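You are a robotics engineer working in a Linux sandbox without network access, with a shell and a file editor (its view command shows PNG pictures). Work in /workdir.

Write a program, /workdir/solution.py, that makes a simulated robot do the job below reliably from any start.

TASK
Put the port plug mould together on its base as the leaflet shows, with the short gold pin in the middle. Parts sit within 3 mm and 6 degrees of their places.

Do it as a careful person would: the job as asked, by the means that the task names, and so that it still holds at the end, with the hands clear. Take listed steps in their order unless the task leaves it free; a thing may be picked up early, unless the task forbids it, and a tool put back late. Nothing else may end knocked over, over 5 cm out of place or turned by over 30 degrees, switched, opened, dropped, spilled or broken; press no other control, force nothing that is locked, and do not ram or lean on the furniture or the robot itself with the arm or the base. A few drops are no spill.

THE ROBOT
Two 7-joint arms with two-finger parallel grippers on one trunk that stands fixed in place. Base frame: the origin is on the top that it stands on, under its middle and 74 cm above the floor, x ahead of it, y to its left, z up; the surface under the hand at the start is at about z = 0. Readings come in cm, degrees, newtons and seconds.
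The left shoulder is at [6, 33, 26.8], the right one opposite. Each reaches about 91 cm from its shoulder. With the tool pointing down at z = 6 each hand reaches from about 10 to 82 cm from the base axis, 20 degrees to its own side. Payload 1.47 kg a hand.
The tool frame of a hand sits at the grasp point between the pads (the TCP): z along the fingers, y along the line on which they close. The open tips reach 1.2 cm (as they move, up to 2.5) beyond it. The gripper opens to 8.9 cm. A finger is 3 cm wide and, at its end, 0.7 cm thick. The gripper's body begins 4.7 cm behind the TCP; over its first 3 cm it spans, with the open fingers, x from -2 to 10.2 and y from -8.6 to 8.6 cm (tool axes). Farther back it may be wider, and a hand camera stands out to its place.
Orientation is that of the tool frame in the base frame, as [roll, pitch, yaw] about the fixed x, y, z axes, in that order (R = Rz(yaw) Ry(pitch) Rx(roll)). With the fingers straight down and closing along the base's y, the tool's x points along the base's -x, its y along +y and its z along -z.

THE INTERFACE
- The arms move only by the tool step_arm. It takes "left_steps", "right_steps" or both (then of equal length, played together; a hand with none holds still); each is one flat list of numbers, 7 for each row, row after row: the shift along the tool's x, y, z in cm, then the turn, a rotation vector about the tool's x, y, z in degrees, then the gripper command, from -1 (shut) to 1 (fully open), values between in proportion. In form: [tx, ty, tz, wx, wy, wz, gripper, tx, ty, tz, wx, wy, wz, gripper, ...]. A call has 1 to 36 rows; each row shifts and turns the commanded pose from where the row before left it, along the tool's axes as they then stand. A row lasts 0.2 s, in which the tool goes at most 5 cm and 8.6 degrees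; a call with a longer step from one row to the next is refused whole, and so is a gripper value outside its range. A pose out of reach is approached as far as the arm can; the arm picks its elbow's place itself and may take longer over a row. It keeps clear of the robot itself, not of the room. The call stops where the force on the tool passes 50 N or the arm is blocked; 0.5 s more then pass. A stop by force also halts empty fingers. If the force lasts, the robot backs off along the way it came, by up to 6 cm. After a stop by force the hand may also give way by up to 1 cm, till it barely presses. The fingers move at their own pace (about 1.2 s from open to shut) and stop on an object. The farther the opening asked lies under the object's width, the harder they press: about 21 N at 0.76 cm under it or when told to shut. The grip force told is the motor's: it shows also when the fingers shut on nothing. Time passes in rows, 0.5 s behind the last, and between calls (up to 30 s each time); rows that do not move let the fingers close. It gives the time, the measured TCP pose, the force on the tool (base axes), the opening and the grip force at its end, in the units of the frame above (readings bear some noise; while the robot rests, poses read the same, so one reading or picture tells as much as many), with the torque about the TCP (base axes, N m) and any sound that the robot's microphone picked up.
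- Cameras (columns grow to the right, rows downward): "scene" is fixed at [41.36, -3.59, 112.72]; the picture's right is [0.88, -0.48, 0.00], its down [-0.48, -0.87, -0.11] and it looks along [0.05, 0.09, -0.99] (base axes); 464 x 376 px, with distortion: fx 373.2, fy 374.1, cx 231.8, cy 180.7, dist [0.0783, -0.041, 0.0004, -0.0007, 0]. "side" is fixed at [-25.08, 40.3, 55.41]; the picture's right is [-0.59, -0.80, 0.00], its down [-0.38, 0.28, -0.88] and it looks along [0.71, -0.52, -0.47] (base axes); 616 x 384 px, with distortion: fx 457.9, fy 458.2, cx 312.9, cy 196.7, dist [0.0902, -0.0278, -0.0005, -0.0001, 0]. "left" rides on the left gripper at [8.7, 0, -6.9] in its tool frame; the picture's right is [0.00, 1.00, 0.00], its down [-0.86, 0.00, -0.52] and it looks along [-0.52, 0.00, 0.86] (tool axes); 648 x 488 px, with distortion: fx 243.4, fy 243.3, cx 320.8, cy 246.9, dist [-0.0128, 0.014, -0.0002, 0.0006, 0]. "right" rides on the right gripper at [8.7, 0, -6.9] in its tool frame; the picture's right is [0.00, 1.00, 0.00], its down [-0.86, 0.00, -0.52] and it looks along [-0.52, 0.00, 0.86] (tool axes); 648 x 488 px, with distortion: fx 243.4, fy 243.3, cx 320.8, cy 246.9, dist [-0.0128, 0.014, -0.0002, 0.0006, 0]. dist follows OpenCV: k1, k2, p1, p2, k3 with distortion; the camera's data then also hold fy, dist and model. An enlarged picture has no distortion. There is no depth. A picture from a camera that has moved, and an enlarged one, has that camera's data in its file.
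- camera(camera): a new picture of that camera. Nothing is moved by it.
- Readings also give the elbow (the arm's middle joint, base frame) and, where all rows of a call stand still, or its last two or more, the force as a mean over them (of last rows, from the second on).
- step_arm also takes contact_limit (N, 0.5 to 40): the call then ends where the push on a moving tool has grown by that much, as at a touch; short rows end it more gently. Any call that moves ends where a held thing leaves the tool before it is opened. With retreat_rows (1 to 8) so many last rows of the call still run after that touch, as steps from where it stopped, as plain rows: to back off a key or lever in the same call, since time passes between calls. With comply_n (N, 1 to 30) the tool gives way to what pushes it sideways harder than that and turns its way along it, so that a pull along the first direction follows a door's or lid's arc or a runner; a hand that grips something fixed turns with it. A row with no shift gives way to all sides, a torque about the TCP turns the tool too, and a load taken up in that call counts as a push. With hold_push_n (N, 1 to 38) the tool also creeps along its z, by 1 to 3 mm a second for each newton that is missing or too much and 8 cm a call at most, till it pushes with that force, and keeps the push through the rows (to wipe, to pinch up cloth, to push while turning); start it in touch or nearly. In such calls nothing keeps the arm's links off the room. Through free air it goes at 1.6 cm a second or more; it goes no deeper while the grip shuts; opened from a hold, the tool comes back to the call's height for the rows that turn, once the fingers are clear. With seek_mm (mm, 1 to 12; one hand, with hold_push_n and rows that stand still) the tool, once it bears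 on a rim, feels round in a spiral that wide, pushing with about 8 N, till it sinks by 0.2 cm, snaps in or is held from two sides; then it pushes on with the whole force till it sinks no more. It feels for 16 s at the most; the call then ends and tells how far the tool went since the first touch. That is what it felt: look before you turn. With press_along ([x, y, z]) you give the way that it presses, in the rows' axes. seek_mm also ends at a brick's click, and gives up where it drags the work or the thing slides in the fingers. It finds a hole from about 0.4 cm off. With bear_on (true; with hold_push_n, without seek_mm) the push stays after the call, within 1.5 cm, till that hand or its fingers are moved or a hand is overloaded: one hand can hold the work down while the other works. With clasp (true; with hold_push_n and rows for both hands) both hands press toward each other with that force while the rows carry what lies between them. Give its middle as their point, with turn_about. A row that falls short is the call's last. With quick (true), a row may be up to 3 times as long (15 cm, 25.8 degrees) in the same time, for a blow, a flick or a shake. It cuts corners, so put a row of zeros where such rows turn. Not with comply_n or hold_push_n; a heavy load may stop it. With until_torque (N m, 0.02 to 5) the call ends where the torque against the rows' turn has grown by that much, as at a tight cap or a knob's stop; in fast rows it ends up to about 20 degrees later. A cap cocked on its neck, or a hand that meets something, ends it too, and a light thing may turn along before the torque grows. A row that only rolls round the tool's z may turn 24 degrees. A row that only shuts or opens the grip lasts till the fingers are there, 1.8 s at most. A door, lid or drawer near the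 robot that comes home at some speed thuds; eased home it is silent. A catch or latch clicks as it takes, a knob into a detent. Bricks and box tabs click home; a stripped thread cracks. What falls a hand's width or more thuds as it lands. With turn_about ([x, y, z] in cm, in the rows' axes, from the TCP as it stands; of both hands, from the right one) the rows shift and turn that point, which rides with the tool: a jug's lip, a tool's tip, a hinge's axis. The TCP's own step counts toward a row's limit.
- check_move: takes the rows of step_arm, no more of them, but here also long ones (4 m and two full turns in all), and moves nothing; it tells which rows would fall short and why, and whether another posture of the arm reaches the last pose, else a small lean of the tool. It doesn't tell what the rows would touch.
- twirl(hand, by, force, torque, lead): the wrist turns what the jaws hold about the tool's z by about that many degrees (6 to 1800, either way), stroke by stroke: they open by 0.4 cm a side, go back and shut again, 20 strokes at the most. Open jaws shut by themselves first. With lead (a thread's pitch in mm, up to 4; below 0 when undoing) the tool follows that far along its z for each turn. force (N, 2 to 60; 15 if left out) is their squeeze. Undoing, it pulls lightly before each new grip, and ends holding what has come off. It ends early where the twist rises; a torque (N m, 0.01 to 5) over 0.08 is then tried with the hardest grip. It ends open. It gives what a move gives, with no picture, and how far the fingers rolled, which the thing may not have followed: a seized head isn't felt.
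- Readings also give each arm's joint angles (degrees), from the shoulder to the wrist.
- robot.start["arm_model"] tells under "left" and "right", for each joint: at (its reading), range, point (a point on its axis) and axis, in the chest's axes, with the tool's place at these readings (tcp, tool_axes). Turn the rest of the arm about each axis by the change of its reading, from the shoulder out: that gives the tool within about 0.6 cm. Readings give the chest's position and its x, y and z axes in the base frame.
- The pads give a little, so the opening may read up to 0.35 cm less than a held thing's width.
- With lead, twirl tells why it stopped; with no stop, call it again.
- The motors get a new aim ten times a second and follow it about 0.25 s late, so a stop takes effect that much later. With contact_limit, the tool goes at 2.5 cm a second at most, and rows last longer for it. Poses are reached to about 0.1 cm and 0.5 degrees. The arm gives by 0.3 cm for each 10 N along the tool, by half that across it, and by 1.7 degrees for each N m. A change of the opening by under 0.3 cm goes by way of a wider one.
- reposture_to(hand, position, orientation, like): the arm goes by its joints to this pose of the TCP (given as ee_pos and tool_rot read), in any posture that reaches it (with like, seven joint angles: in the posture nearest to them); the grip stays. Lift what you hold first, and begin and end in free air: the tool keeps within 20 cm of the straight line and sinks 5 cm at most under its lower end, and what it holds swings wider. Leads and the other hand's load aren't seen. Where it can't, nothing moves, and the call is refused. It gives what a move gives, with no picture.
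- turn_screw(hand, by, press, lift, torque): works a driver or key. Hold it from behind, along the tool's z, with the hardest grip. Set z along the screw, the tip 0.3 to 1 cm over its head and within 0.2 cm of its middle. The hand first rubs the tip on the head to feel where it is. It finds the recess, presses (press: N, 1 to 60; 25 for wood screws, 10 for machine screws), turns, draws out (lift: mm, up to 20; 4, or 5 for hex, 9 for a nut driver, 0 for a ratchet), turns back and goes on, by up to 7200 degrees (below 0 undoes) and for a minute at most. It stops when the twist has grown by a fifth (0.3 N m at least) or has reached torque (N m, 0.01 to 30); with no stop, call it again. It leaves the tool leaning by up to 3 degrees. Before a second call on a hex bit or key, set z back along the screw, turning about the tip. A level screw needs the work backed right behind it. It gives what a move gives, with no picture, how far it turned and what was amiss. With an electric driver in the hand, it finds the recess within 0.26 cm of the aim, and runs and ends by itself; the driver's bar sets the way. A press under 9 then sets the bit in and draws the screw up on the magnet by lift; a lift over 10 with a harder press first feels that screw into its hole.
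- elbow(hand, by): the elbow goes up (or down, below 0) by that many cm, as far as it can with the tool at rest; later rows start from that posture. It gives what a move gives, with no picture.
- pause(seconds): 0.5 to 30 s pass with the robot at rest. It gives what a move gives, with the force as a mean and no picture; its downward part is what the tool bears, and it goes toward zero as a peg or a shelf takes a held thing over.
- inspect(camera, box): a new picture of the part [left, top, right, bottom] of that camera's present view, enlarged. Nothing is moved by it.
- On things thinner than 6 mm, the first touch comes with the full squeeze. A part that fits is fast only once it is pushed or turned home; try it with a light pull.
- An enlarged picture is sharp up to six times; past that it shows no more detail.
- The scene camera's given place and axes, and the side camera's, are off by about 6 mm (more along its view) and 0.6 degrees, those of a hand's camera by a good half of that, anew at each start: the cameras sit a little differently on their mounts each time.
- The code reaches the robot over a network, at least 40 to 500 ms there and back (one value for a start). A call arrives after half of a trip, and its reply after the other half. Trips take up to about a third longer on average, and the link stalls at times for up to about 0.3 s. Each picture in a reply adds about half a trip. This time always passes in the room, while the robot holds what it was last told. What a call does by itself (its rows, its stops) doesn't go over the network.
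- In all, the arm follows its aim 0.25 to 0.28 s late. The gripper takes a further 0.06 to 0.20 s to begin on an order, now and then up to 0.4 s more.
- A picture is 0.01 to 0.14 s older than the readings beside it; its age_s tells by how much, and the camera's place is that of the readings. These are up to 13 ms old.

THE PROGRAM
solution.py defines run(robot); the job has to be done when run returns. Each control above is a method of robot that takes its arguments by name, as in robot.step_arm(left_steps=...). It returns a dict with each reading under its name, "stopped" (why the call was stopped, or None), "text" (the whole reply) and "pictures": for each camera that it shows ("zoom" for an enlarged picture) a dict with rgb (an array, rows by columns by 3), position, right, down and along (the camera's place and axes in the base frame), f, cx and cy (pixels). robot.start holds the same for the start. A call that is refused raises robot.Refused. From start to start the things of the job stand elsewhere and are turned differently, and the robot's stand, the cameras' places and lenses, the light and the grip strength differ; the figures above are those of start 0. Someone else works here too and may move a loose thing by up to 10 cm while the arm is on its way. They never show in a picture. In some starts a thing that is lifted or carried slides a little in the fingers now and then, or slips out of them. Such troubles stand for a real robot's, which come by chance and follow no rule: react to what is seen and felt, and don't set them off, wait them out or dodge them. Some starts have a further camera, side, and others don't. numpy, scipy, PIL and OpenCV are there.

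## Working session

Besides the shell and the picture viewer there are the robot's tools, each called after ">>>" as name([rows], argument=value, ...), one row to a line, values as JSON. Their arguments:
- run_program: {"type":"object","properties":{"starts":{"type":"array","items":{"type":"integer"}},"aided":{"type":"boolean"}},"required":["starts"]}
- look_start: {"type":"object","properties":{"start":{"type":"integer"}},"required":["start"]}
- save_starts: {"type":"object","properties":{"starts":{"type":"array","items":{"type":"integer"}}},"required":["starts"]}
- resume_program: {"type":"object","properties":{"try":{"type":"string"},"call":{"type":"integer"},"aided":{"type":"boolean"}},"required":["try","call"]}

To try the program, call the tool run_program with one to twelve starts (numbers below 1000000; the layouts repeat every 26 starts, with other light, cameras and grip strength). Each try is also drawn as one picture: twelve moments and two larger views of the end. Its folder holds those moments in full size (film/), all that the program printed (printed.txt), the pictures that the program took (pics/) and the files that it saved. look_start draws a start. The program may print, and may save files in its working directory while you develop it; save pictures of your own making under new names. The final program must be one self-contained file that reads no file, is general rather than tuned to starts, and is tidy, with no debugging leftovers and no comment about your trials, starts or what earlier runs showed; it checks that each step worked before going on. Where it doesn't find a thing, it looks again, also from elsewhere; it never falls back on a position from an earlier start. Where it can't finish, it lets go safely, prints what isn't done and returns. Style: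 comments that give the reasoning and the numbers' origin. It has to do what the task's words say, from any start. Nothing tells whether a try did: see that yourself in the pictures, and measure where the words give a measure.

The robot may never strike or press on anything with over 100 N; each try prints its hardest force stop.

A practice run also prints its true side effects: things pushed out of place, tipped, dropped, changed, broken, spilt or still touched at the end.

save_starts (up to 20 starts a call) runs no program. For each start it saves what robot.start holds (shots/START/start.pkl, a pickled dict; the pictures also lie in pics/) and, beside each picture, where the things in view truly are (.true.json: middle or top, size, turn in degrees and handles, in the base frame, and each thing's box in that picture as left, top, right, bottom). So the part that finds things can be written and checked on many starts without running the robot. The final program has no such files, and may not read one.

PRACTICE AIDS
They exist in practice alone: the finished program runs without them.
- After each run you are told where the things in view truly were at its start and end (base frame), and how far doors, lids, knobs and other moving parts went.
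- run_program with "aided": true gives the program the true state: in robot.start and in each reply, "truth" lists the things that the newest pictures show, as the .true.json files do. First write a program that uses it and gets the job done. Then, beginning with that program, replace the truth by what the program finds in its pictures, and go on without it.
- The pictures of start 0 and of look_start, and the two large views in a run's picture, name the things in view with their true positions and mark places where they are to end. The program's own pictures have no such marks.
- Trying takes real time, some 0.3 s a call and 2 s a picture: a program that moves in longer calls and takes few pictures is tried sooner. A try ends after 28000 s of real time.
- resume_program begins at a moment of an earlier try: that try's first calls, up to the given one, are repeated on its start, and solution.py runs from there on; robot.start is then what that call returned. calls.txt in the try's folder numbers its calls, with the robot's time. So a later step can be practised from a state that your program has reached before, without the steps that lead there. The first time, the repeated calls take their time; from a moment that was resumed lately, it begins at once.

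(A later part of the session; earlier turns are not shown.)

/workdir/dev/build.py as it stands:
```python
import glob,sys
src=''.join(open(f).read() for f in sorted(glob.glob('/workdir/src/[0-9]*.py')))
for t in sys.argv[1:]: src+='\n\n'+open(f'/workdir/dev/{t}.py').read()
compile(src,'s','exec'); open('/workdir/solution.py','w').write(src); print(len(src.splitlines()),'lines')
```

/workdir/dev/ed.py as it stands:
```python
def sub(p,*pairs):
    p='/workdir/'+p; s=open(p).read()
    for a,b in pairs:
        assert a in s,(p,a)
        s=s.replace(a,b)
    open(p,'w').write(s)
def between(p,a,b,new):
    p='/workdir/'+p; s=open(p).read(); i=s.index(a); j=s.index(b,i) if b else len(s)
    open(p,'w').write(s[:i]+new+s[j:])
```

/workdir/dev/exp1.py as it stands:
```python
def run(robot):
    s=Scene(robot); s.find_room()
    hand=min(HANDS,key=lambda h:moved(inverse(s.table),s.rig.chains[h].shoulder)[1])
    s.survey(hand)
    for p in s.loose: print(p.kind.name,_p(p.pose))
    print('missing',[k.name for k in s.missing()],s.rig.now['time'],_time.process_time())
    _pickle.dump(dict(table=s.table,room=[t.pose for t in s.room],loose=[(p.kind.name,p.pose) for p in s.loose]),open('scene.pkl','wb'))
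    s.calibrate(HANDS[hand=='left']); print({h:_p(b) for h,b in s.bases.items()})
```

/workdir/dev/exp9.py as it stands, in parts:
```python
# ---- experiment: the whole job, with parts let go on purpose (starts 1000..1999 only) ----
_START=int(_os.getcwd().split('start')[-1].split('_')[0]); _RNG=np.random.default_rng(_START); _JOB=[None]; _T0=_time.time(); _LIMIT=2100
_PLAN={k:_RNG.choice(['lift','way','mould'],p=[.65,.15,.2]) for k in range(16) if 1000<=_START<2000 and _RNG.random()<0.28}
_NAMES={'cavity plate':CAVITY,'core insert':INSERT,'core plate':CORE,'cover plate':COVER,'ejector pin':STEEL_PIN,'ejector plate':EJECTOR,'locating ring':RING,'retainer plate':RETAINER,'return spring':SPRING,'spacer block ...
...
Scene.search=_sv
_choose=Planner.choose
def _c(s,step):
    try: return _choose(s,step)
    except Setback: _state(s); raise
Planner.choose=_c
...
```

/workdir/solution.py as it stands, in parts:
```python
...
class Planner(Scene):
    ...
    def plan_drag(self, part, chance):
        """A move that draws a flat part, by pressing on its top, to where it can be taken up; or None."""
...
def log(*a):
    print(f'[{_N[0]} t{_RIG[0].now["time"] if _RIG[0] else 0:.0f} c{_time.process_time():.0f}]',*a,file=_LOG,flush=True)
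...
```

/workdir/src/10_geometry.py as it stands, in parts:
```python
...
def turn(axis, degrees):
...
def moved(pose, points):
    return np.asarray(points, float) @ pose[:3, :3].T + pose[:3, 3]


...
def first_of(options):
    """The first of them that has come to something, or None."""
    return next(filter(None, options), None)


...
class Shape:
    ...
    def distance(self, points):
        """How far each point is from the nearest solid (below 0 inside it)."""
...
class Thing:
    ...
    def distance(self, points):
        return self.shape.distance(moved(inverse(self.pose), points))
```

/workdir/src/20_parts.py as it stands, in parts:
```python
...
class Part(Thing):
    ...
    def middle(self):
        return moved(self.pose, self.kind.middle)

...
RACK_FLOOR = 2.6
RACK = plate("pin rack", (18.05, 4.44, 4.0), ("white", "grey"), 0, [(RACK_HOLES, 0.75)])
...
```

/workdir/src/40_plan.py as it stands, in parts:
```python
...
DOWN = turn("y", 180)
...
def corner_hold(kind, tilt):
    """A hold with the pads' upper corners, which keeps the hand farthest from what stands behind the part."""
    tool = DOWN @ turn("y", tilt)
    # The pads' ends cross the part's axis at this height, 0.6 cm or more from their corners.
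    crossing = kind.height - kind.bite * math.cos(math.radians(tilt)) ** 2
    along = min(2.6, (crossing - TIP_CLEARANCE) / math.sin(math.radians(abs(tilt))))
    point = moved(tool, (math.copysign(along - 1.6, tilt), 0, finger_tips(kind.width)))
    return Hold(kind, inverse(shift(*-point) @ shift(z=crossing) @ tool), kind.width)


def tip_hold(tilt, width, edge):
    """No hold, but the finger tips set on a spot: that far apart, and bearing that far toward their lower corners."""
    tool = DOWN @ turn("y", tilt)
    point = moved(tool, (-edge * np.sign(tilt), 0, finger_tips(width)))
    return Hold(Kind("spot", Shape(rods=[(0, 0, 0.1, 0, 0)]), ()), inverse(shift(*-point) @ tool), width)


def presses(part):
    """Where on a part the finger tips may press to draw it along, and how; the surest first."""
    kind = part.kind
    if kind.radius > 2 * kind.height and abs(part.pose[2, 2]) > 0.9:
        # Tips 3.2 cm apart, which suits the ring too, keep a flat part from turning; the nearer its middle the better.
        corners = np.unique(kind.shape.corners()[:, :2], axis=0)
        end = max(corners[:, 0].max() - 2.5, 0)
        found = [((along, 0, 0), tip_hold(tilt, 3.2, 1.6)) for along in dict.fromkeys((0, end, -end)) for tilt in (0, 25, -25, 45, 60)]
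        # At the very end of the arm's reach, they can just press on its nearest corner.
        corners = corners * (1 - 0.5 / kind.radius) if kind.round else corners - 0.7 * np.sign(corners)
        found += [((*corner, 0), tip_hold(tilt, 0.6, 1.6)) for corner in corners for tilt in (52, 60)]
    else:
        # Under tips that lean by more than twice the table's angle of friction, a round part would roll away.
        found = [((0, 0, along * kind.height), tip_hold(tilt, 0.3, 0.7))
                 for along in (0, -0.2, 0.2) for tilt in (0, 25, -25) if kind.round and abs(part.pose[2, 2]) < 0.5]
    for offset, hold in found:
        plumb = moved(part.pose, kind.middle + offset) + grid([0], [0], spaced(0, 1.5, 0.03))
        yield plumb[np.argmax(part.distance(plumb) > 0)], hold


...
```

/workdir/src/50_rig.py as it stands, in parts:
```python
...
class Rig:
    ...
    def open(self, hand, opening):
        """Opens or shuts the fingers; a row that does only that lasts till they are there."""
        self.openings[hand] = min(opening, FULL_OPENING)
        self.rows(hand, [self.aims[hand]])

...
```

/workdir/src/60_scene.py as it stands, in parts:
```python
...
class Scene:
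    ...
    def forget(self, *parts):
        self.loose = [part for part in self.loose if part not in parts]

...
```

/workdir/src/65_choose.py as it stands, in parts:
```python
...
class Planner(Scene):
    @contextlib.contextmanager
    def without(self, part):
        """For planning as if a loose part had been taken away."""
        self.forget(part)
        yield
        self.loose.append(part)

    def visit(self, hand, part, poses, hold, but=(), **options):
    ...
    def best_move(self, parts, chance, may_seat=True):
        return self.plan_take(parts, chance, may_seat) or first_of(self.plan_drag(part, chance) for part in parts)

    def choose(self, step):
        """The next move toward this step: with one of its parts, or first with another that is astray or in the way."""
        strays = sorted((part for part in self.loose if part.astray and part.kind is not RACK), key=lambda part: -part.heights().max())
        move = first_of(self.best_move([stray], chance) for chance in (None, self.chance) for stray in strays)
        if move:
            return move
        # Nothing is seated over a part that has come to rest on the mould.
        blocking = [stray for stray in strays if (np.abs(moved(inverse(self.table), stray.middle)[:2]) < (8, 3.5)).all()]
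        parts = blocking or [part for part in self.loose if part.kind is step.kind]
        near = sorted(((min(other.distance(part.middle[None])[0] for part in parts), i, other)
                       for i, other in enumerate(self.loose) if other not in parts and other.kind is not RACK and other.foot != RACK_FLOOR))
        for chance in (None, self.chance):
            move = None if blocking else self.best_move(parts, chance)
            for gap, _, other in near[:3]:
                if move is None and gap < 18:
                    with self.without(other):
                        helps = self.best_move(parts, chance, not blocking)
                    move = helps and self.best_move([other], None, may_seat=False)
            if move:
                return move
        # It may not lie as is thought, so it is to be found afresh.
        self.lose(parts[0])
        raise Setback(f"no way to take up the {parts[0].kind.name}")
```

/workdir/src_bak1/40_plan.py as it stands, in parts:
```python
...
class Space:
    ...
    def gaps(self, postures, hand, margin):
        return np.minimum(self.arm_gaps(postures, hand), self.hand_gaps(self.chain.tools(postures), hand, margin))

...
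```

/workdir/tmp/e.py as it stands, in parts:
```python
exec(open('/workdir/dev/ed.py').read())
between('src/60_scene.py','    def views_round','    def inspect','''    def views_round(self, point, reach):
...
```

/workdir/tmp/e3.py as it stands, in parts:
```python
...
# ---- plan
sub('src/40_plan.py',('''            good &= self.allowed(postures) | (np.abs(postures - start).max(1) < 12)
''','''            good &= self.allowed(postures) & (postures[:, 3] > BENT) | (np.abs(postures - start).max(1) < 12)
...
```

```bash
cd /workdir; export OMP_NUM_THREADS=1; python3 - <<'E'
exec(open('dev/ed.py').read())
sub('src/40_plan.py',('def tip_hold(tilt, width, edge):','def tip_hold(tilt, width, edge, roll=0):'),
('''    tool = DOWN @ turn("y", tilt)
    point = moved(tool, (-edge''','''    tool = DOWN @ turn("y", tilt) @ turn("x", roll)
    point = moved(tool, (-edge'''),
('''tip_hold(tilt, 0.3, 0.7))
                 for along in (0, -0.2, 0.2) for tilt in (0, 25, -25) if kind.round''','''tip_hold(tilt, 0.1, 0.7, roll)) for along in (0, -0.2, 0.2)
                 for tilt, roll in ((0, 0), (25, 0), (-25, 0), (0, 18), (0, -18)) if kind.round'''))
sub('src/65_choose.py',('''    def without(self, part):
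        """For planning as if a loose part had been taken away."""
        self.forget(part)
        yield
        self.loose.append(part)
''','''    def without(self, *parts):
        """For planning as if these loose parts had been taken away."""
        self.forget(*parts)
        yield
        self.loose += parts
'''))
between('src/65_choose.py','        near = sorted(','        # It may not lie as is','''        gaps = {other: min(other.distance(part.middle[None])[0] for part in parts) for other in self.loose
                if other not in parts and other.kind is not RACK and other.foot != RACK_FLOOR}
        near = [other for other in sorted(gaps, key=gaps.get)[:5] if gaps[other] < 18]
        for chance in (None, self.chance):
            move = None if blocking else self.best_move(parts, chance)
            # Else one of its neighbours has to go first, or several.
            for others in [[other] for other in near[:3]] + [near] * (len(near) > 1):
                if move is None:
                    with self.without(*others):
                        helps = self.best_move(parts, chance, not blocking)
                    move = helps and first_of(self.best_move([other], None, may_seat=False) for other in others)
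            if move:
                return move
''')
E
python3 tmp/t60.py 023_start1020:860 & for i in 12; do python3 tmp/t55.py $i $((i+1)); done; wait
```

```text
12 L15 k3 ejector pin r1 (13.7,0.4) z0.0  <drag  l t18 w0.1 11s> <put  l t30 w0.8 r0 t63 0s> <seat  l t0 w0.8 0s>
023_start1020:860 ejector pin rest 1 slant 0 foot 0.0 [5.634 6.493 0.568]
023_start1020:860  <put core insert l t0 w1.7 r0 t0 14s> <put cavity plate l t0 w5.6 r0 t0 8s> <drag  l t0 w0.1 3s> <put  l t0 w0.8 r1 t0 2s> <put  l t60 w0.8 r0 t33 0s> <seat  l t0 w0.8 0s>
```

```bash
cd /workdir; export OMP_NUM_THREADS=1; python3 - <<'E'
exec(open('dev/ed.py').read())
sub('dev/exp9.py',('_LIMIT=2100','_LIMIT=3000'),('_RNG.random()<0.28','_RNG.random()<0.18'),
('''    try: return _choose(s,step)
''','''    for p in s.loose:
        if p.kind is step.kind and p.rest and p.kind.round and not p.astray and _FORCE[0] and _RNG.random()<0.5:
            _FORCE[0]-=1; m=s.plan_drag(p,None); log('NOTE FORCED DRAG',bool(m))
            if m: return m
    try: return _choose(s,step)
'''),('_choose=Planner.choose','_choose=Planner.choose; _FORCE=[1]'))
E
python3 dev/build.py debug exp9; python3 -m pyflakes solution.py 2>/dev/null | head
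```

```text
2686 lines
```

>>> run_program(starts=[1050,1053,1054,1055,1056,1057,1058,1059,1060,1061,1062,1063], aided=true)

```text
start 1050: the program ran to its end; ended at 1189 s after 869 calls; force stops 0; side effects: none; picture: runs/025_start1050/film.png
truly, at the start (base frame, cm): ejector plate middle [78.1, -22.3, 0.6], turned -49.0 degrees; retainer plate middle [81.9, 7.0, 0.5], turned 159.0 degrees; core plate middle [51.4, -9.5, 0.9], turned 11.0 degrees; cavity plate middle [76.3, 17.1, 1.1], turned 170.0 degrees; cover plate middle [71.1, -0.5, 0.6], turned -96.0 degrees; sprue puller middle [27.5, -11.5, 5.4], turned 180.0 degrees; spacer block middle [55.7, 21.4, 2.3], turned -150.0 degrees; ejector pin middle [32.0, -11.5, 6.0], turned 180.0 degrees; return spring middle [52.1, 13.5, 1.2], turned -48.0 degrees; core insert middle [19.2, 9.8, 1.0], turned -38.0 degrees; spacer block middle [22.0, -1.1, 2.3], turned -135.0 degrees; ejector pin middle [23.0, -11.5, 6.0], turned 180.0 degrees; return spring middle [23.6, 7.8, 1.2], turned 12.0 degrees; core insert middle [36.0, 5.1, 1.0], turned 9.0 degrees; sprue bush middle [31.2, 14.9, 2.3], turned -167.0 degrees; locating ring middle [38.8, -13.8, 0.6], turned -67.0 degrees
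truly, at the end (base frame, cm): ejector plate middle [49.5, 0.5, 2.2], turned -180.0 degrees; retainer plate middle [49.5, 0.5, 3.3], turned -180.0 degrees; core plate middle [49.6, 0.5, 7.1], turned 0.0 degrees; cavity plate middle [49.5, 0.5, 9.1], turned -180.0 degrees; cover plate middle [49.5, 0.5, 10.8], turned -180.0 degrees; sprue puller middle [49.6, 0.5, 5.2], turned -134.0 degrees; spacer block middle [43.2, 0.4, 3.9], turned -180.0 degrees; ejector pin middle [51.6, 0.5, 5.8], turned -165.0 degrees; return spring middle [53.3, 0.5, 5.0], turned -63.0 degrees; core insert middle [47.6, 0.5, 8.2], turned -113.0 degrees; spacer block middle [55.8, 0.5, 3.9], turned 180.0 degrees; ejector pin middle [47.5, 0.5, 5.8], turned -11.0 degrees; return spring middle [45.9, 0.5, 5.0], turned -37.0 degrees; core insert middle [51.6, 0.4, 8.2], turned 9.0 degrees; sprue bush middle [49.5, 0.5, 10.3], turned 177.0 degrees; locating ring middle [49.5, 0.5, 12.0], turned -51.0 degrees
DROP ejector pin lift
setback ejector pin let go on purpose
setback spring the spring is not where it was
The mould is put together.

start 1053: the program ran to its end; ended at 1127 s after 751 calls; force stops 0; side effects: none; picture: runs/025_start1053/film.png
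truly, at the start (base frame, cm): ejector plate middle [70.6, 17.3, 0.6], turned 131.0 degrees; retainer plate middle [88.4, -7.2, 0.5], turned -102.0 degrees; core plate middle [66.2, -13.8, 0.9], turned 152.0 degrees; cavity plate middle [52.6, 15.0, 1.1], turned 26.0 degrees; cover plate middle [69.1, 1.6, 0.6], turned 176.0 degrees; sprue puller middle [21.2, -3.7, 5.4], turned -173.0 degrees; spacer block middle [48.8, -13.9, 2.3], turned -38.0 degrees; ejector pin middle [25.7, -3.2, 6.0], turned -173.0 degrees; return spring middle [39.3, 22.1, 1.2], turned -47.0 degrees; core insert middle [10.3, 2.8, 1.0], turned 56.0 degrees; spacer block middle [35.7, -2.9, 2.3], turned -151.0 degrees; ejector pin middle [16.7, -4.3, 6.0], turned -173.0 degrees; return spring middle [35.4, 27.9, 1.2], turned 24.0 degrees; core insert middle [43.1, -14.0, 1.0], turned -44.0 degrees; sprue bush middle [28.8, -16.8, 2.3], turned -118.0 degrees; locating ring middle [32.5, 6.2, 0.6], turned 79.0 degrees
truly, at the end (base frame, cm): ejector plate middle [49.5, 0.6, 2.2], turned -180.0 degrees; retainer plate middle [88.4, -7.2, 0.5], turned -102.0 degrees; core plate middle [66.2, -13.8, 0.9], turned 152.0 degrees; cavity plate middle [52.6, 15.0, 1.1], turned 26.0 degrees; cover plate middle [69.1, 1.6, 0.6], turned 176.0 degrees; sprue puller middle [49.4, 0.6, 5.2], turned -150.0 degrees; spacer block middle [48.8, -13.9, 2.3], turned -38.0 degrees; ejector pin middle [51.5, 0.6, 5.8], turned -149.0 degrees; return spring middle [39.3, 22.1, 1.2], turned -47.0 degrees; core insert middle [10.3, 2.8, 1.0], turned 56.0 degrees; spacer block middle [35.7, -2.9, 2.3], turned -151.0 degrees; ejector pin middle [50.6, 2.2, 3.2], turned -63.0 degrees; return spring middle [35.4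, 27.9, 1.2], turned 24.0 degrees; core insert middle [43.1, -14.0, 1.0], turned -44.0 degrees; sprue bush middle [28.8, -16.8, 2.3], turned -118.0 degrees; locating ring middle [32.5, 6.2, 0.6], turned 79.0 degrees
setback ejector plate stopped in row 8 (left hand): the held thing left the tool; the commanded pose is now the measured o
setback ejector plate stopped in row 8 (left hand): the held thing left the tool; the commanded pose is now the measured o
DROP ejector pin mould
setback ejector pin let go on purpose
setback ejector pin no way to take up the ejector pin
setback ejector pin no way to take up the ejector pin
setback ejector pin no way to take up the ejector pin
setback ejector pin no way to take up the ejector pin
setback ejector pin no way to take up the ejector pin
setback ejector pin no way to take up the ejector pin
setback ejector pin no way to take up the ejector pin
setback ejector pin no way to take up the ejector pin
Stopped: no way to take up the ejector pin. Not fitted: ejector pin, retainer plate, spring, spring, spacer block, spacer block, core plate, core insert, core insert, cavity plate, cover plate, sprue bush, locating ring.

start 1054: the program ran to its end; ended at 1095 s after 919 calls; force stops 0; side effects: none; picture: runs/025_start1054/film.png
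truly, at the start (base frame, cm): ejector plate middle [5.4, -12.6, 0.6], turned 1.0 degrees; retainer plate middle [22.0, 14.6, 0.5], turned 68.0 degrees; core plate middle [10.9, 12.4, 0.9], turned -84.0 degrees; cavity plate middle [21.9, -20.4, 1.1], turned 118.0 degrees; cover plate middle [47.5, -16.5, 0.6], turned -8.0 degrees; sprue puller middle [62.3, 14.0, 5.4], turned 13.0 degrees; spacer block middle [80.0, -9.6, 2.3], turned -149.0 degrees; ejector pin middle [57.9, 12.9, 6.0], turned 13.0 degrees; return spring middle [59.4, -8.8, 1.2], turned 1.0 degrees; core insert middle [54.0, -3.8, 1.0], turned 95.0 degrees; spacer block middle [40.4, 13.4, 2.3], turned -69.0 degrees; ejector pin middle [66.7, 15.0, 6.0], turned 13.0 degrees; return spring middle [66.2, 1.4, 1.2], turned 106.0 degrees; core insert middle [33.0, 8.9, 1.0], turned -166.0 degrees; sprue bush middle [65.2, -8.8, 2.3], turned 24.0 degrees; locating ring middle [82.5, 7.1, 0.6], turned 64.0 degrees
truly, at the end (base frame, cm): ejector plate middle [40.5, -0.5, 2.2], turned -180.0 degrees; retainer plate middle [40.5, -0.5, 3.3], turned 0.0 degrees; core plate middle [40.5, -0.5, 7.1], turned -180.0 degrees; cavity plate middle [40.5, -0.5, 9.1], turned 180.0 degrees; cover plate middle [40.5, -0.5, 10.8], turned 0.0 degrees; sprue puller middle [40.5, -0.5, 5.2], turned 29.0 degrees; spacer block middle [46.7, -0.5, 3.9], turned -180.0 degrees; ejector pin middle [38.5, -0.5, 5.8], turned -15.0 degrees; return spring middle [36.9, -0.5, 5.0], turned 16.0 degrees; core insert middle [42.5, -0.5, 8.2], turned 110.0 degrees; spacer block middle [34.3, -0.6, 3.9], turned 180.0 degrees; ejector pin middle [42.5, -0.5, 5.8], turned -15.0 degrees; return spring middle [44.2, -0.4, 5.0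], turned 121.0 degrees; core insert middle [38.4, -0.6, 8.2], turned 149.0 degrees; sprue bush middle [40.5, -0.5, 10.3], turned 39.0 degrees; locating ring middle [40.5, -0.6, 12.0], turned 76.0 degrees
DROP ejector plate mould
setback ejector plate let go on purpose
DROP retainer plate mould
setback retainer plate let go on purpose
The mould is put together.

start 1055: the program ran to its end; ended at 1746 s after 1181 calls; force stops 0; side effects: none; picture: runs/025_start1055/film.png
truly, at the start (base frame, cm): ejector plate middle [65.5, 20.3, 0.6], turned -10.0 degrees; retainer plate middle [88.8, -9.0, 0.5], turned 104.0 degrees; core plate middle [69.6, -15.0, 0.9], turned -162.0 degrees; cavity plate middle [49.4, 19.5, 1.1], turned 100.0 degrees; cover plate middle [72.5, 2.1, 0.6], turned 156.0 degrees; sprue puller middle [29.4, -2.8, 5.4], turned -180.0 degrees; spacer block middle [38.7, -16.2, 2.3], turned 159.0 degrees; ejector pin middle [33.9, -2.8, 6.0], turned -180.0 degrees; return spring middle [10.9, 2.0, 1.2], turned -64.0 degrees; core insert middle [58.7, -19.4, 1.0], turned -73.0 degrees; spacer block middle [22.3, -25.1, 2.3], turned -81.0 degrees; ejector pin middle [24.9, -2.8, 6.0], turned -180.0 degrees; return spring middle [16.3, -9.5, 1.2], turned -45.0 degrees; core insert middle [27.2, -15.1, 1.0], turned -8.0 degrees; sprue bush middle [9.5, -8.7, 2.3], turned 176.0 degrees; locating ring middle [48.2, -10.7, 0.6], turned -15.0 degrees
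truly, at the end (base frame, cm): ejector plate middle [49.5, 0.5, 2.2], turned 0.0 degrees; retainer plate middle [49.5, 0.5, 3.3], turned -180.0 degrees; core plate middle [49.6, 0.6, 7.1], turned -180.0 degrees; cavity plate middle [49.5, 0.5, 9.1], turned -180.0 degrees; cover plate middle [49.5, 0.5, 10.8], turned -180.0 degrees; sprue puller middle [49.6, 0.5, 5.2], turned -156.0 degrees; spacer block middle [55.8, 0.5, 3.9], turned 180.0 degrees; ejector pin middle [51.6, 0.5, 5.8], turned -165.0 degrees; return spring middle [45.9, 0.5, 5.0], turned -64.0 degrees; spacer block middle [43.4, 0.5, 3.9], turned -180.0 degrees; ejector pin middle [47.5, 0.5, 5.8], turned -99.0 degrees; return spring middle [53.2, 0.5, 5.0], turned 15.0 degrees; core insert middle [47.6, 0.5, 8.2], turned 51.0 degrees; sprue bush middle [50.7, 15.6, 2.3], turned -107.0 degrees; locating ring middle [48.2, -10.7, 0.6], turned -15.0 degrees
DROP gold pin lift
setback gold pin let go on purpose
DROP ejector pin lift
setback ejector pin let go on purpose
DROP spacer block lift
setback spacer block let go on purpose
DROP spacer block way
setback spacer block let go on purpose
DROP sprue bush lift
setback sprue bush let go on purpose
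Stopped: out of real time. Not fitted: sprue bush, locating ring.

start 1056: the program ran to its end; ended at 816 s after 468 calls; force stops 0; side effects: none; picture: runs/025_start1056/film.png
truly, at the start (base frame, cm): ejector plate middle [71.0, 25.7, 0.6], turned -61.0 degrees; retainer plate middle [61.3, 49.0, 0.5], turned 82.0 degrees; core plate middle [54.7, 15.8, 0.9], turned -127.0 degrees; cavity plate middle [46.6, 37.3, 1.1], turned 159.0 degrees; cover plate middle [33.3, 28.5, 0.6], turned -162.0 degrees; sprue puller middle [31.1, -0.5, 5.4], turned -150.0 degrees; spacer block middle [8.1, -21.9, 2.3], turned -170.0 degrees; ejector pin middle [35.0, 1.7, 6.0], turned -150.0 degrees; return spring middle [28.4, -15.2, 1.2], turned 122.0 degrees; core insert middle [25.1, 5.3, 1.0], turned -116.0 degrees; spacer block middle [-6.3, -9.4, 2.3], turned -112.0 degrees; ejector pin middle [27.2, -2.8, 6.0], turned -150.0 degrees; return spring middle [21.6, 8.7, 1.2], turned 144.0 degrees; core insert middle [16.2, 5.1, 1.0], turned -158.0 degrees; sprue bush middle [43.4, 6.9, 2.3], turned 82.0 degrees; locating ring middle [20.4, -13.4, 0.6], turned 64.0 degrees
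truly, at the end (base frame, cm): ejector plate middle [34.6, 14.1, 2.2], turned -135.0 degrees; retainer plate middle [61.3, 49.0, 0.5], turned 82.0 degrees; core plate middle [54.7, 15.8, 0.9], turned -127.0 degrees; cavity plate middle [46.6, 37.3, 1.1], turned 159.0 degrees; cover plate middle [33.3, 28.5, 0.6], turned -162.0 degrees; sprue puller middle [31.1, 3.2, 0.6], turned -60.0 degrees; spacer block middle [8.1, -21.9, 2.3], turned -170.0 degrees; ejector pin middle [35.0, 1.7, 6.0], turned -150.0 degrees; return spring middle [28.4, -15.2, 1.2], turned 122.0 degrees; core insert middle [25.1, 5.3, 1.0], turned -116.0 degrees; spacer block middle [-6.3, -9.4, 2.3], turned -112.0 degrees; ejector pin middle [27.2, -2.8, 6.0], turned -150.0 degrees; return spring middle [21.6, 8.7, 1.2], turned 144.0 degrees; core insert middle [16.2, 5.1, 1.0], turned -158.0 degrees; sprue bush middle [43.4, 6.9, 2.3], turned 82.0 degrees; locating ring middle [20.4, -13.4, 0.6], turned 64.0 degrees
DROP gold pin lift
setback gold pin let go on purpose
setback gold pin no way to take up the gold pin
setback gold pin no way to take up the gold pin
setback gold pin no way to take up the gold pin
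setback gold pin no way to take up the gold pin
setback gold pin no way to take up the gold pin
setback gold pin no way to take up the gold pin
setback gold pin no way to take up the gold pin
setback gold pin no way to take up the gold pin
Stopped: no way to take up the gold pin. Not fitted: gold pin, ejector pin, ejector pin, retainer plate, spring, spring, spacer block, spacer block, core plate, core insert, core insert, cavity plate, cover plate, sprue bush, locating ring.

start 1057: the program ran to its end; ended at 1675 s after 1023 calls; force stops 0; side effects: none; picture: runs/025_start1057/film.png
truly, at the start (base frame, cm): ejector plate middle [83.2, 8.5, 0.6], turned 100.0 degrees; retainer plate middle [69.8, 4.1, 0.5], turned 160.0 degrees; core plate middle [70.7, -24.5, 0.9], turned 109.0 degrees; cavity plate middle [48.5, 13.0, 1.1], turned 178.0 degrees; cover plate middle [53.5, 27.3, 0.6], turned 73.0 degrees; sprue puller middle [17.5, -11.5, 5.4], turned 180.0 degrees; spacer block middle [16.0, 18.6, 2.3], turned 59.0 degrees; ejector pin middle [22.0, -11.5, 6.0], turned 180.0 degrees; return spring middle [-5.1, -17.8, 1.2], turned -147.0 degrees; core insert middle [39.8, -9.2, 1.0], turned 10.0 degrees; spacer block middle [23.0, 9.4, 2.3], turned 3.0 degrees; ejector pin middle [13.0, -11.5, 6.0], turned 180.0 degrees; return spring middle [32.0, 9.4, 1.2], turned 113.0 degrees; core insert middle [17.4, -18.4, 1.0], turned 65.0 degrees; sprue bush middle [31.0, -11.4, 2.3], turned -17.0 degrees; locating ring middle [14.0, -4.3, 0.6], turned 162.0 degrees
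truly, at the end (base frame, cm): ejector plate middle [39.5, 0.5, 2.2], turned 0.0 degrees; retainer plate middle [39.5, 0.5, 3.3], turned -180.0 degrees; core plate middle [39.5, 0.6, 7.1], turned -180.0 degrees; cavity plate middle [39.5, 0.5, 9.1], turned -180.0 degrees; cover plate middle [39.4, 0.5, 10.8], turned 0.0 degrees; spacer block middle [33.4, 0.5, 3.9], turned 0.0 degrees; ejector pin middle [41.5, 0.5, 5.8], turned -150.0 degrees; return spring middle [35.8, 0.5, 5.0], turned 47.0 degrees; core insert middle [41.5, 0.5, 8.2], turned 54.0 degrees; spacer block middle [45.7, 0.5, 3.9], turned 0.0 degrees; ejector pin middle [37.6, 0.5, 5.8], turned -140.0 degrees; return spring middle [43.2, 0.6, 5.0], turned 144.0 degrees; core insert middle [37.5, 0.5, 8.2], turned 110.0 degrees; sprue bush middle [36.9, -11.7, 1.0], turned -130.0 degrees; locating ring middle [14.0, -4.3, 0.6], turned 162.0 degrees
setback ejector plate the ejector plate is not where it was
DROP ejector pin lift
setback ejector pin let go on purpose
setback spring no way for the right arm
setback spring no way for the right arm
setback spring the spring has swung, so the hand's way must be checked again
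DROP spacer block lift
setback spacer block let go on purpose
DROP sprue bush way
setback sprue bush let go on purpose
Stopped: out of real time. Not fitted: sprue bush, locating ring.

start 1058: the program ran to its end; ended at 630 s after 607 calls; force stops 0; side effects: none; picture: runs/025_start1058/film.png
truly, at the start (base frame, cm): ejector plate middle [59.4, 43.4, 0.6], turned -104.0 degrees; retainer plate middle [73.5, 27.8, 0.5], turned -26.0 degrees; core plate middle [53.6, 16.0, 0.9], turned -144.0 degrees; cavity plate middle [38.5, 40.5, 1.1], turned 121.0 degrees; cover plate middle [50.6, 29.8, 0.6], turned -141.0 degrees; sprue puller middle [26.5, -5.7, 5.4], turned -163.0 degrees; spacer block middle [34.8, 30.5, 2.3], turned -118.0 degrees; ejector pin middle [30.8, -4.4, 6.0], turned -163.0 degrees; return spring middle [13.0, -21.7, 1.2], turned -73.0 degrees; core insert middle [45.0, 20.6, 1.0], turned -134.0 degrees; spacer block middle [2.7, -13.4, 2.3], turned 59.0 degrees; ejector pin middle [22.2, -7.0, 6.0], turned -163.0 degrees; return spring middle [30.9, 24.0, 1.2], turned 107.0 degrees; sprue bush middle [26.2, 14.6, 2.3], turned 158.0 degrees; locating ring middle [31.7, -23.1, 0.6], turned 7.0 degrees; leaflet middle [60.9, -7.4, 13.3], turned -134.0 degrees
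truly, at the end (base frame, cm): ejector plate middle [59.4, 43.4, 0.6], turned -104.0 degrees; retainer plate middle [73.5, 27.8, 0.5], turned -26.0 degrees; core plate middle [53.6, 16.0, 0.9], turned -144.0 degrees; cavity plate middle [38.5, 40.5, 1.1], turned 121.0 degrees; cover plate middle [50.6, 29.8, 0.6], turned -141.0 degrees; sprue puller middle [26.5, -5.7, 5.4], turned -163.0 degrees; spacer block middle [34.8, 30.5, 2.3], turned -118.0 degrees; ejector pin middle [30.8, -4.4, 6.0], turned -163.0 degrees; return spring middle [13.0, -21.7, 1.2], turned -73.0 degrees; core insert middle [45.0, 20.6, 1.0], turned -134.0 degrees; spacer block middle [2.7, -13.4, 2.3], turned 59.0 degrees; ejector pin middle [22.2, -7.0, 6.0], turned -163.0 degrees; return spring middle [30.9, 24.0, 1.2], turned 107.0 degrees; core insert middle [6.2, -4.1, 1.0], turned 155.0 degrees; sprue bush middle [26.2, 14.6, 2.3], turned 158.0 degrees; locating ring middle [31.7, -23.1, 0.6], turned 7.0 degrees
Stopped: the ejector plate is not to be found. Not fitted: ejector plate, gold pin, ejector pin, ejector pin, retainer plate, spring, spring, spacer block, spacer block, core plate, core insert, core insert, cavity plate, cover plate, sprue bush, locating ring.

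start 1059: the program ran to its end; ended at 1488 s after 1181 calls; force stops 0; side effects: none; picture: runs/025_start1059/film.png
truly, at the start (base frame, cm): ejector plate middle [61.6, -13.3, 0.6], turned 39.0 degrees; retainer plate middle [84.5, 7.2, 0.5], turned -44.0 degrees; core plate middle [44.5, -11.7, 0.9], turned -160.0 degrees; cavity plate middle [64.4, 20.9, 1.1], turned -125.0 degrees; cover plate middle [84.3, -5.2, 0.6], turned 178.0 degrees; sprue puller middle [23.7, -13.2, 5.4], turned 179.0 degrees; spacer block middle [13.2, 6.0, 2.3], turned 60.0 degrees; ejector pin middle [28.2, -13.3, 6.0], turned 179.0 degrees; return spring middle [28.9, -6.0, 1.2], turned 112.0 degrees; core insert middle [63.7, 2.9, 1.0], turned -1.0 degrees; spacer block middle [47.9, 14.6, 2.3], turned -4.0 degrees; ejector pin middle [19.2, -13.1, 6.0], turned 179.0 degrees; return spring middle [33.4, -10.1, 1.2], turned 29.0 degrees; core insert middle [30.1, 19.4, 1.0], turned -96.0 degrees; sprue bush middle [34.6, -0.5, 2.3], turned -24.0 degrees; locating ring middle [25.5, -26.1, 0.6], turned -93.0 degrees
truly, at the end (base frame, cm): ejector plate middle [49.5, 0.5, 2.2], turned 0.0 degrees; retainer plate middle [49.5, 0.5, 3.3], turned 0.0 degrees; core plate middle [49.5, 0.5, 7.1], turned -180.0 degrees; cavity plate middle [49.5, 0.5, 9.1], turned -180.0 degrees; cover plate middle [49.6, 0.5, 10.8], turned -180.0 degrees; sprue puller middle [49.6, 0.5, 5.2], turned -135.0 degrees; spacer block middle [43.3, 0.5, 3.9], turned 0.0 degrees; ejector pin middle [51.5, 0.5, 5.8], turned -150.0 degrees; return spring middle [45.8, 0.4, 5.0], turned 143.0 degrees; core insert middle [47.5, 0.5, 8.2], turned -144.0 degrees; spacer block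 middle [55.7, 0.5, 3.9], turned 0.0 degrees; ejector pin middle [47.6, 0.5, 5.8], turned -135.0 degrees; return spring middle [53.3, 0.5, 5.0], turned 30.0 degrees; core insert middle [51.5, 0.5, 8.2], turned -126.0 degrees; sprue bush middle [49.5, 0.4, 10.3], turned -48.0 degrees; locating ring middle [49.5, 0.5, 12.0], turned -46.0 degrees
DROP spacer block lift
setback spacer block let go on purpose
setback core insert the core insert is not in the fingers
setback cover plate stopped (right hand): the held thing left the tool; the commanded pose is now the measured one
setback sprue bush stopped in row 1 (right hand): the held thing left the tool; the commanded pose is now the measured 
setback sprue bush stopped in row 2 (right hand): the held thing left the tool; the commanded pose is now the measured 
DROP sprue bush lift
setback sprue bush let go on purpose
setback sprue bush stopped in row 8 (right hand): the held thing left the tool; the commanded pose is now the measured 
DROP locating ring lift
setback locating ring let go on purpose
The mould is put together.

start 1060: the program ran to its end; ended at 985 s after 797 calls; force stops 0; side effects: none; picture: runs/025_start1060/film.png
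truly, at the start (base frame, cm): ejector plate middle [61.5, 46.6, 0.6], turned 15.0 degrees; retainer plate middle [72.0, 37.1, 0.5], turned -133.0 degrees; core plate middle [69.8, 21.8, 0.9], turned 120.0 degrees; cavity plate middle [52.8, 31.7, 1.1], turned -59.0 degrees; cover plate middle [30.5, 30.8, 0.6], turned 19.0 degrees; sprue puller middle [33.8, -7.0, 5.4], turned -145.0 degrees; spacer block middle [47.4, 5.4, 2.3], turned -31.0 degrees; ejector pin middle [37.5, -4.4, 6.0], turned -145.0 degrees; return spring middle [9.8, -0.9, 1.2], turned -119.0 degrees; core insert middle [39.5, 3.2, 1.0], turned -136.0 degrees; spacer block middle [11.0, -19.5, 2.3], turned -164.0 degrees; ejector pin middle [30.1, -9.6, 6.0], turned -145.0 degrees; return spring middle [12.0, 20.1, 1.2], turned 40.0 degrees; core insert middle [21.2, -0.7, 1.0], turned 0.0 degrees; sprue bush middle [9.1, 8.1, 2.3], turned -175.0 degrees; locating ring middle [18.1, 21.9, 0.6], turned -37.0 degrees
truly, at the end (base frame, cm): ejector plate middle [34.7, 14.1, 2.2], turned 45.0 degrees; retainer plate middle [34.6, 14.1, 3.3], turned -135.0 degrees; core plate middle [34.6, 14.1, 7.1], turned 45.0 degrees; cavity plate middle [34.6, 14.1, 9.1], turned -135.0 degrees; cover plate middle [34.7, 14.2, 10.8], turned 45.0 degrees; sprue puller middle [34.7, 14.1, 5.2], turned -124.0 degrees; spacer block middle [39.1, 18.6, 3.9], turned 45.0 degrees; ejector pin middle [36.1, 15.5, 5.8], turned -135.0 degrees; core insert middle [36.0, 15.5, 8.2], turned 45.0 degrees; spacer block middle [30.3, 9.7, 3.9], turned 45.0 degrees; ejector pin middle [33.3, 12.7, 5.8], turned 61.0 degrees; return spring middle [32.1, 11.6, 5.0], turned 116.0 degrees; core insert middle [33.3, 12.7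, 8.2], turned 30.0 degrees; sprue bush middle [34.7, 14.1, 10.3], turned 156.0 degrees; locating ring middle [34.7, 14.2, 12.0], turned -37.0 degrees
DROP gold pin mould
setback gold pin let go on purpose
DROP retainer plate lift
setback retainer plate let go on purpose
The mould is put together.

start 1061: the program ran to its end; ended at 1549 s after 939 calls; force stops 0; side effects: none; picture: runs/025_start1061/film.png
truly, at the start (base frame, cm): ejector plate middle [14.0, -3.9, 0.6], turned 14.0 degrees; retainer plate middle [10.1, 7.0, 0.5], turned -10.0 degrees; core plate middle [45.1, 13.9, 0.9], turned 18.0 degrees; cavity plate middle [38.0, -16.3, 1.1], turned -115.0 degrees; cover plate middle [29.7, 1.3, 0.6], turned -5.0 degrees; sprue puller middle [64.6, 8.3, 5.4], turned -27.0 degrees; spacer block middle [50.1, -8.8, 2.3], turned 21.0 degrees; ejector pin middle [60.6, 10.3, 6.0], turned -27.0 degrees; return spring middle [75.0, -15.8, 1.2], turned -71.0 degrees; core insert middle [52.0, -15.4, 1.0], turned -46.0 degrees; spacer block middle [72.5, -6.4, 2.3], turned -72.0 degrees; ejector pin middle [68.6, 6.2, 6.0], turned -27.0 degrees; return spring middle [86.1, 7.1, 1.2], turned -9.0 degrees; core insert middle [61.3, -24.7, 1.0], turned 41.0 degrees; sprue bush middle [58.2, 18.1, 2.3], turned 69.0 degrees; locating ring middle [81.3, -1.2, 0.6], turned 25.0 degrees
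truly, at the end (base frame, cm): ejector plate middle [50.5, -0.6, 2.2], turned -180.0 degrees; retainer plate middle [50.5, -0.5, 3.3], turned 0.0 degrees; core plate middle [50.5, -0.5, 7.1], turned 0.0 degrees; cavity plate middle [50.5, -0.5, 9.1], turned 180.0 degrees; cover plate middle [50.5, -0.5, 10.8], turned 0.0 degrees; sprue puller middle [50.5, -0.6, 5.2], turned -45.0 degrees; spacer block middle [44.3, -0.5, 3.9], turned 0.0 degrees; ejector pin middle [48.5, -0.6, 5.8], turned -45.0 degrees; return spring middle [46.8, -0.4, 5.0], turned -56.0 degrees; core insert middle [48.5, -0.5, 8.2], turned -31.0 degrees; spacer block middle [56.8, -0.5, 3.9], turned -180.0 degrees; ejector pin middle [52.5, -0.6, 5.8], turned -44.0 degrees; return spring middle [54.2, -0.5, 5.0], turned -158.0 degrees; core insert middle [52.5, -0.5, 8.2], turned 71.0 degrees; sprue bush middle [50.6, -0.5, 10.3], turned 18.0 degrees; locating ring middle [50.6, -0.5, 12.0], turned 55.0 degrees
setback spring it found no way there; nothing moved
setback spring it found no way there; nothing moved
setback spring it found no way there; nothing moved
DROP spacer block lift
setback spacer block let go on purpose
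DROP sprue bush lift
setback sprue bush let go on purpose
The mould is put together.

start 1062: the program ran to its end; ended at 1665 s after 1246 calls; force stops 0; side effects: none; picture: runs/025_start1062/film.png
truly, at the start (base frame, cm): ejector plate middle [80.0, 20.9, 0.6], turned -40.0 degrees; retainer plate middle [86.6, -4.2, 0.5], turned 144.0 degrees; core plate middle [69.3, -10.2, 0.9], turned 28.0 degrees; cavity plate middle [64.0, 22.8, 1.1], turned -119.0 degrees; cover plate middle [42.7, 13.7, 0.6], turned 162.0 degrees; sprue puller middle [28.8, -10.4, 5.4], turned -175.0 degrees; spacer block middle [32.8, -19.3, 2.3], turned -177.0 degrees; ejector pin middle [33.2, -10.0, 6.0], turned -175.0 degrees; return spring middle [22.3, -2.8, 1.2], turned -124.0 degrees; core insert middle [55.3, -9.1, 1.0], turned 114.0 degrees; spacer block middle [31.1, -1.1, 2.3], turned -118.0 degrees; ejector pin middle [24.3, -10.8, 6.0], turned -175.0 degrees; return spring middle [17.7, -16.7, 1.2], turned -77.0 degrees; core insert middle [53.1, -20.0, 1.0], turned 7.0 degrees; sprue bush middle [36.1, 5.5, 2.3], turned 161.0 degrees; locating ring middle [17.2, 6.4, 0.6], turned 6.0 degrees
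truly, at the end (base frame, cm): ejector plate middle [49.5, 0.5, 2.2], turned -180.0 degrees; retainer plate middle [49.5, 0.5, 3.3], turned 0.0 degrees; core plate middle [49.6, 0.5, 7.1], turned 0.0 degrees; cavity plate middle [49.4, 0.5, 9.1], turned -180.0 degrees; cover plate middle [52.8, 21.8, 0.6], turned -160.0 degrees; sprue puller middle [49.5, 0.5, 5.2], turned 82.0 degrees; spacer block middle [55.8, 0.6, 3.9], turned 180.0 degrees; ejector pin middle [51.5, 0.5, 5.8], turned -145.0 degrees; return spring middle [53.3, 0.5, 5.0], turned -154.0 degrees; core insert middle [51.6, 0.5, 8.2], turned 159.0 degrees; spacer block middle [43.4, 0.6, 3.9], turned -180.0 degrees; ejector pin middle [47.5, 0.5, 5.8], turned -149.0 degrees; return spring middle [45.8, 0.5, 5.0], turned 73.0 degrees; sprue bush middle [36.1, 5.5, 2.3], turned 161.0 degrees; locating ring middle [17.2, 6.4, 0.6], turned 6.0 degrees
DROP gold pin way
setback gold pin let go on purpose
setback gold pin stopped (left hand): the held thing left the tool; the commanded pose is now the measured one
DROP retainer plate mould
setback retainer plate let go on purpose
DROP spring way
setback spring let go on purpose
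DROP spacer block lift
setback spacer block let go on purpose
setback spacer block stopped in row 2 (left hand): the held thing left the tool; the commanded pose is now the measured o
DROP cavity plate way
setback cavity plate let go on purpose
Stopped: out of real time. Not fitted: cover plate, sprue bush, locating ring.

start 1063: the program ran to its end; ended at 963 s after 730 calls; force stops 0; side effects: none; picture: runs/025_start1063/film.png
truly, at the start (base frame, cm): ejector plate middle [67.0, 9.8, 0.6], turned 91.0 degrees; retainer plate middle [85.8, -7.8, 0.5], turned -165.0 degrees; core plate middle [62.7, -10.9, 0.9], turned 7.0 degrees; cavity plate middle [52.5, 24.0, 1.1], turned 136.0 degrees; cover plate middle [45.7, -12.3, 0.6], turned 66.0 degrees; sprue puller middle [24.7, -14.6, 5.4], turned 151.0 degrees; spacer block middle [11.8, 14.8, 2.3], turned -141.0 degrees; ejector pin middle [28.7, -16.8, 6.0], turned 151.0 degrees; return spring middle [1.4, -10.1, 1.2], turned 51.0 degrees; core insert middle [9.2, -11.3, 1.0], turned -29.0 degrees; spacer block middle [18.5, -0.2, 2.3], turned -132.0 degrees; ejector pin middle [20.8, -12.4, 6.0], turned 151.0 degrees; return spring middle [12.6, 21.8, 1.2], turned 134.0 degrees; sprue bush middle [34.5, 11.3, 2.3], turned -57.0 degrees; locating ring middle [25.8, 14.6, 0.6], turned -75.0 degrees; leaflet middle [41.4, -34.3, 13.3], turned 173.0 degrees
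truly, at the end (base frame, cm): ejector plate middle [39.5, 0.5, 2.2], turned -180.0 degrees; retainer plate middle [39.5, 0.5, 3.3], turned 0.0 degrees; core plate middle [39.5, 0.5, 7.1], turned 0.0 degrees; cavity plate middle [39.5, 0.5, 9.1], turned 180.0 degrees; cover plate middle [39.5, 0.5, 10.8], turned 180.0 degrees; sprue puller middle [39.5, 0.5, 5.2], turned 180.0 degrees; spacer block middle [33.3, 0.5, 3.9], turned -180.0 degrees; ejector pin middle [37.5, 0.5, 5.8], turned -180.0 degrees; return spring middle [43.2, 0.4, 5.0], turned 155.0 degrees; core insert middle [41.5, 0.5, 8.2], turned 61.0 degrees; spacer block middle [45.7, 0.5, 3.9], turned -179.0 degrees; ejector pin middle [41.5, 0.5, 5.8], turned 180.0 degrees; return spring middle [35.8, 0.6, 5.0], turned 149.0 degrees; sprue bush middle [39.6, 0.4, 10.3], turned -87.0 degrees; locating ring middle [39.6, 0.4, 12.0], turned -110.0 degrees
DROP spacer block mould
setback spacer block let go on purpose
DROP locating ring lift
setback locating ring let go on purpose
The mould is put together.
```

```bash
cd /workdir; grep -nE "fit ejector_plate|NOTE|EXAMINE|ODD|SETB" runs/025_start1058/log.txt | cut -c1-200 | awk 'NR<=40'; grep -c "fit ejector_plate" runs/025_start1058/log.txt
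```

```text
719:[352 t294 c69] NOTE SEARCH ejector plate {}
752:[368 t306 c74] ODD ejector plate (71.17,25.23,0.99 yaw-14.0 lean42.0) 0.87
765:[380 t332 c79] EXAMINE wide pin rack (61.28,16.36,12.10 yaw163.9 lean70.0) 0.70 4
777:[380 t332 c82] EXAMINE wide core plate (59.42,13.00,8.53 yaw176.9 lean72.6) 0.79 4
778:[380 t332 c85] fit ejector_plate [371, 374, 377, 380] (61.14,12.14,5.31 yaw172.6 lean70.6) d [0.   0.06 0.  ] [-0.32 -0.56 -0.31] share 0.27 n84
779:[380 t332 c85] fit ejector_plate [371, 374, 377, 380] (61.97,12.90,4.91 yaw172.6 lean70.6) d [0.01 0.05 0.01] [-0.32 -0.56 -0.31] share 0.30 n77
780:[380 t332 c85] fit ejector_plate [371, 374, 377, 380] (61.63,12.60,5.58 yaw-172.2 lean66.8) d [ 0.03 -0.01 -0.01] [-0.42  0.17 -0.34] share 0.15 n75
781:[380 t332 c85] fit ejector_plate [371, 374, 377, 380] (62.34,13.44,5.11 yaw-172.2 lean66.8) d [ 0.03 -0.01 -0.02] [-0.42  0.17 -0.34] share 0.16 n70
782:[380 t332 c85] fit ejector_plate [371, 374, 377, 380] (70.43,11.90,4.22 yaw-161.2 lean84.7) d [ 0.05  0.16 -0.09] [ 1.87 -1.5  -1.16] share 0.22 n476
783:[380 t332 c86] fit ejector_plate [371, 374, 377, 380] (71.13,12.76,4.14 yaw-158.8 lean83.7) d [ 0.02  0.09 -0.02] [ 1.26 -0.67 -1.12] share 0.23 n302
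784:[380 t332 c86] fit ejector_plate [371, 374, 377, 380] (71.08,12.73,4.70 yaw105.2 lean90.0) d [-0.05 -0.03  0.  ] [ 0.    0.   -0.32] share 0.20 n248
785:[380 t332 c86] fit ejector_plate [371, 374, 377, 380] (69.57,10.99,5.03 yaw-170.5 lean82.2) d [ 0.   -0.1  -0.03] [ 0.15  1.48 -0.7 ] share 0.31 n135
786:[380 t332 c86] fit ejector_plate [371, 374, 377, 380] (69.71,11.02,4.70 yaw-36.9 lean90.0) d [0.14 0.03 0.  ] [-0.   -0.    3.57] share 0.45 n108
787:[380 t332 c86] fit ejector_plate [371, 374, 377, 380] (68.47,10.52,5.21 yaw-171.1 lean82.2) d [-0.   -0.07  0.01] [ 0.24  1.45 -0.72] share 0.25 n153
788:[380 t332 c86] fit ejector_plate [371, 374, 377, 380] (68.65,10.48,4.70 yaw-34.4 lean90.0) d [ 0.18 -0.05 -0.  ] [-0.   -0.    3.66] share 0.40 n128
789:[380 t332 c86] fit ejector_plate [371, 374, 377, 380] (69.72,11.02,4.70 yaw-37.3 lean90.0) d [ 0.  0. -0.] [-0.   -0.    0.04] share 0.46 n109
790:[380 t332 c86] fit ejector_plate [371, 374, 377, 380] (68.65,10.48,4.70 yaw-37.4 lean90.0) d [ 0.  0. -0.] [-0.   -0.    0.04] share 0.40 n131
792:[380 t332 c86] EXAMINE wide ejector plate (69.71,11.02,4.70 yaw-36.9 lean90.0) 0.86 4
801:[380 t332 c89] EXAMINE wide spacer block (67.22,9.31,3.85 yaw149.3 lean83.1) 0.68 4
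810:[380 t332 c92] EXAMINE wide locating ring (67.47,12.86,1.80 yaw-40.2 lean61.3) 0.53 4
825:[380 t332 c96] EXAMINE wide sprue bush (68.95,13.16,4.60 yaw-81.7 lean0.0) 0.66 4
835:[380 t332 c99] EXAMINE wide core insert (59.58,16.75,1.11 yaw109.0 lean81.0) 0.66 4
846:[380 t332 c102] EXAMINE wide gold pin (56.43,12.98,0.77 yaw-133.4 lean86.0) 0.65 4
858:[380 t332 c104] EXAMINE wide ejector pin (55.86,14.16,0.74 yaw-146.0 lean87.0) 0.82 4
926:[410 t377 c110] ODD ejector plate (78.69,27.63,1.68 yaw-169.8 lean21.7) 0.42
1040:[470 t428 c122] ODD ejector plate (78.05,29.27,1.81 yaw-30.2 lean71.9) 0.73
1144:[530 t493 c133] EXAMINE close core insert (6.25,-4.12,0.00 yaw94.5 lean0.0) 1.56 4 foot 0.0
1185:[548 t500 c138] ODD ejector plate (78.75,27.11,-0.59 yaw-166.0 lean14.1) 0.81
1198:[560 t527 c142] EXAMINE wide pin rack (64.47,27.77,13.47 yaw159.9 lean60.4) 1.14 4
1215:[572 t546 c146] EXAMINE close pin rack (61.32,24.09,9.22 yaw-101.4 lean65.5) 0.34 4 foot 0
1227:[572 t546 c149] EXAMINE wide core plate (67.74,37.47,11.58 yaw146.0 lean58.8) 0.78 4
1228:[572 t546 c150] fit ejector_plate [551, 554, 557, 560] (66.51,27.74,10.38 yaw145.9 lean88.6) d [ 0. -0. -0.] [-0.08 -0.08  0.02] share 0.23 n98
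1229:[572 t546 c150] fit ejector_plate [551, 554, 557, 560] (65.88,26.72,10.35 yaw145.9 lean88.6) d [ 0. -0.  0.] [-0.08 -0.08  0.02] share 0.23 n98
1230:[572 t546 c150] fit ejector_plate [551, 554, 557, 560] (67.50,13.82,4.49 yaw-19.0 lean78.5) d [ 0.08 -0.01 -0.05] [-0.27 -0.5  -0.16] share 0.16 n44
1231:[572 t546 c150] fit ejector_plate [551, 554, 557, 560] (67.08,12.72,4.25 yaw-19.0 lean78.5) d [ 0.07 -0.01 -0.05] [-0.27 -0.5  -0.16] share 0.16 n44
1232:[572 t546 c150] fit ejector_plate [551, 554, 557, 560] (92.76,39.29,5.08 yaw60.7 lean55.8) d [ 0.02 -0.03 -0.04] [-0.84  0.3  -0.16] share 0.32 n19
1233:[572 t546 c151] fit ejector_plate [551, 554, 557, 560] (91.88,38.84,4.41 yaw60.7 lean55.8) d [ 0.01 -0.03 -0.03] [-0.84  0.3  -0.16] share 0.32 n19
1234:[572 t546 c151] fit ejector_plate [551, 554, 557, 560] (68.43,12.19,5.05 yaw-13.7 lean78.7) d [-0.02 -0.04  0.01] [-1.14  0.2  -0.13] share 0.17 n93
1235:[572 t546 c151] fit ejector_plate [551, 554, 557, 560] (68.28,12.16,4.70 yaw-168.7 lean90.0) d [-0.15 -0.02  0.  ] [-0.    0.   -0.53] share 0.15 n41
1236:[572 t546 c151] fit ejector_plate [551, 554, 557, 560] (69.30,12.97,5.28 yaw-14.0 lean78.8) d [-0.03 -0.04 -0.01] [-1.05  0.38 -0.59] share 0.15 n80
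25
```

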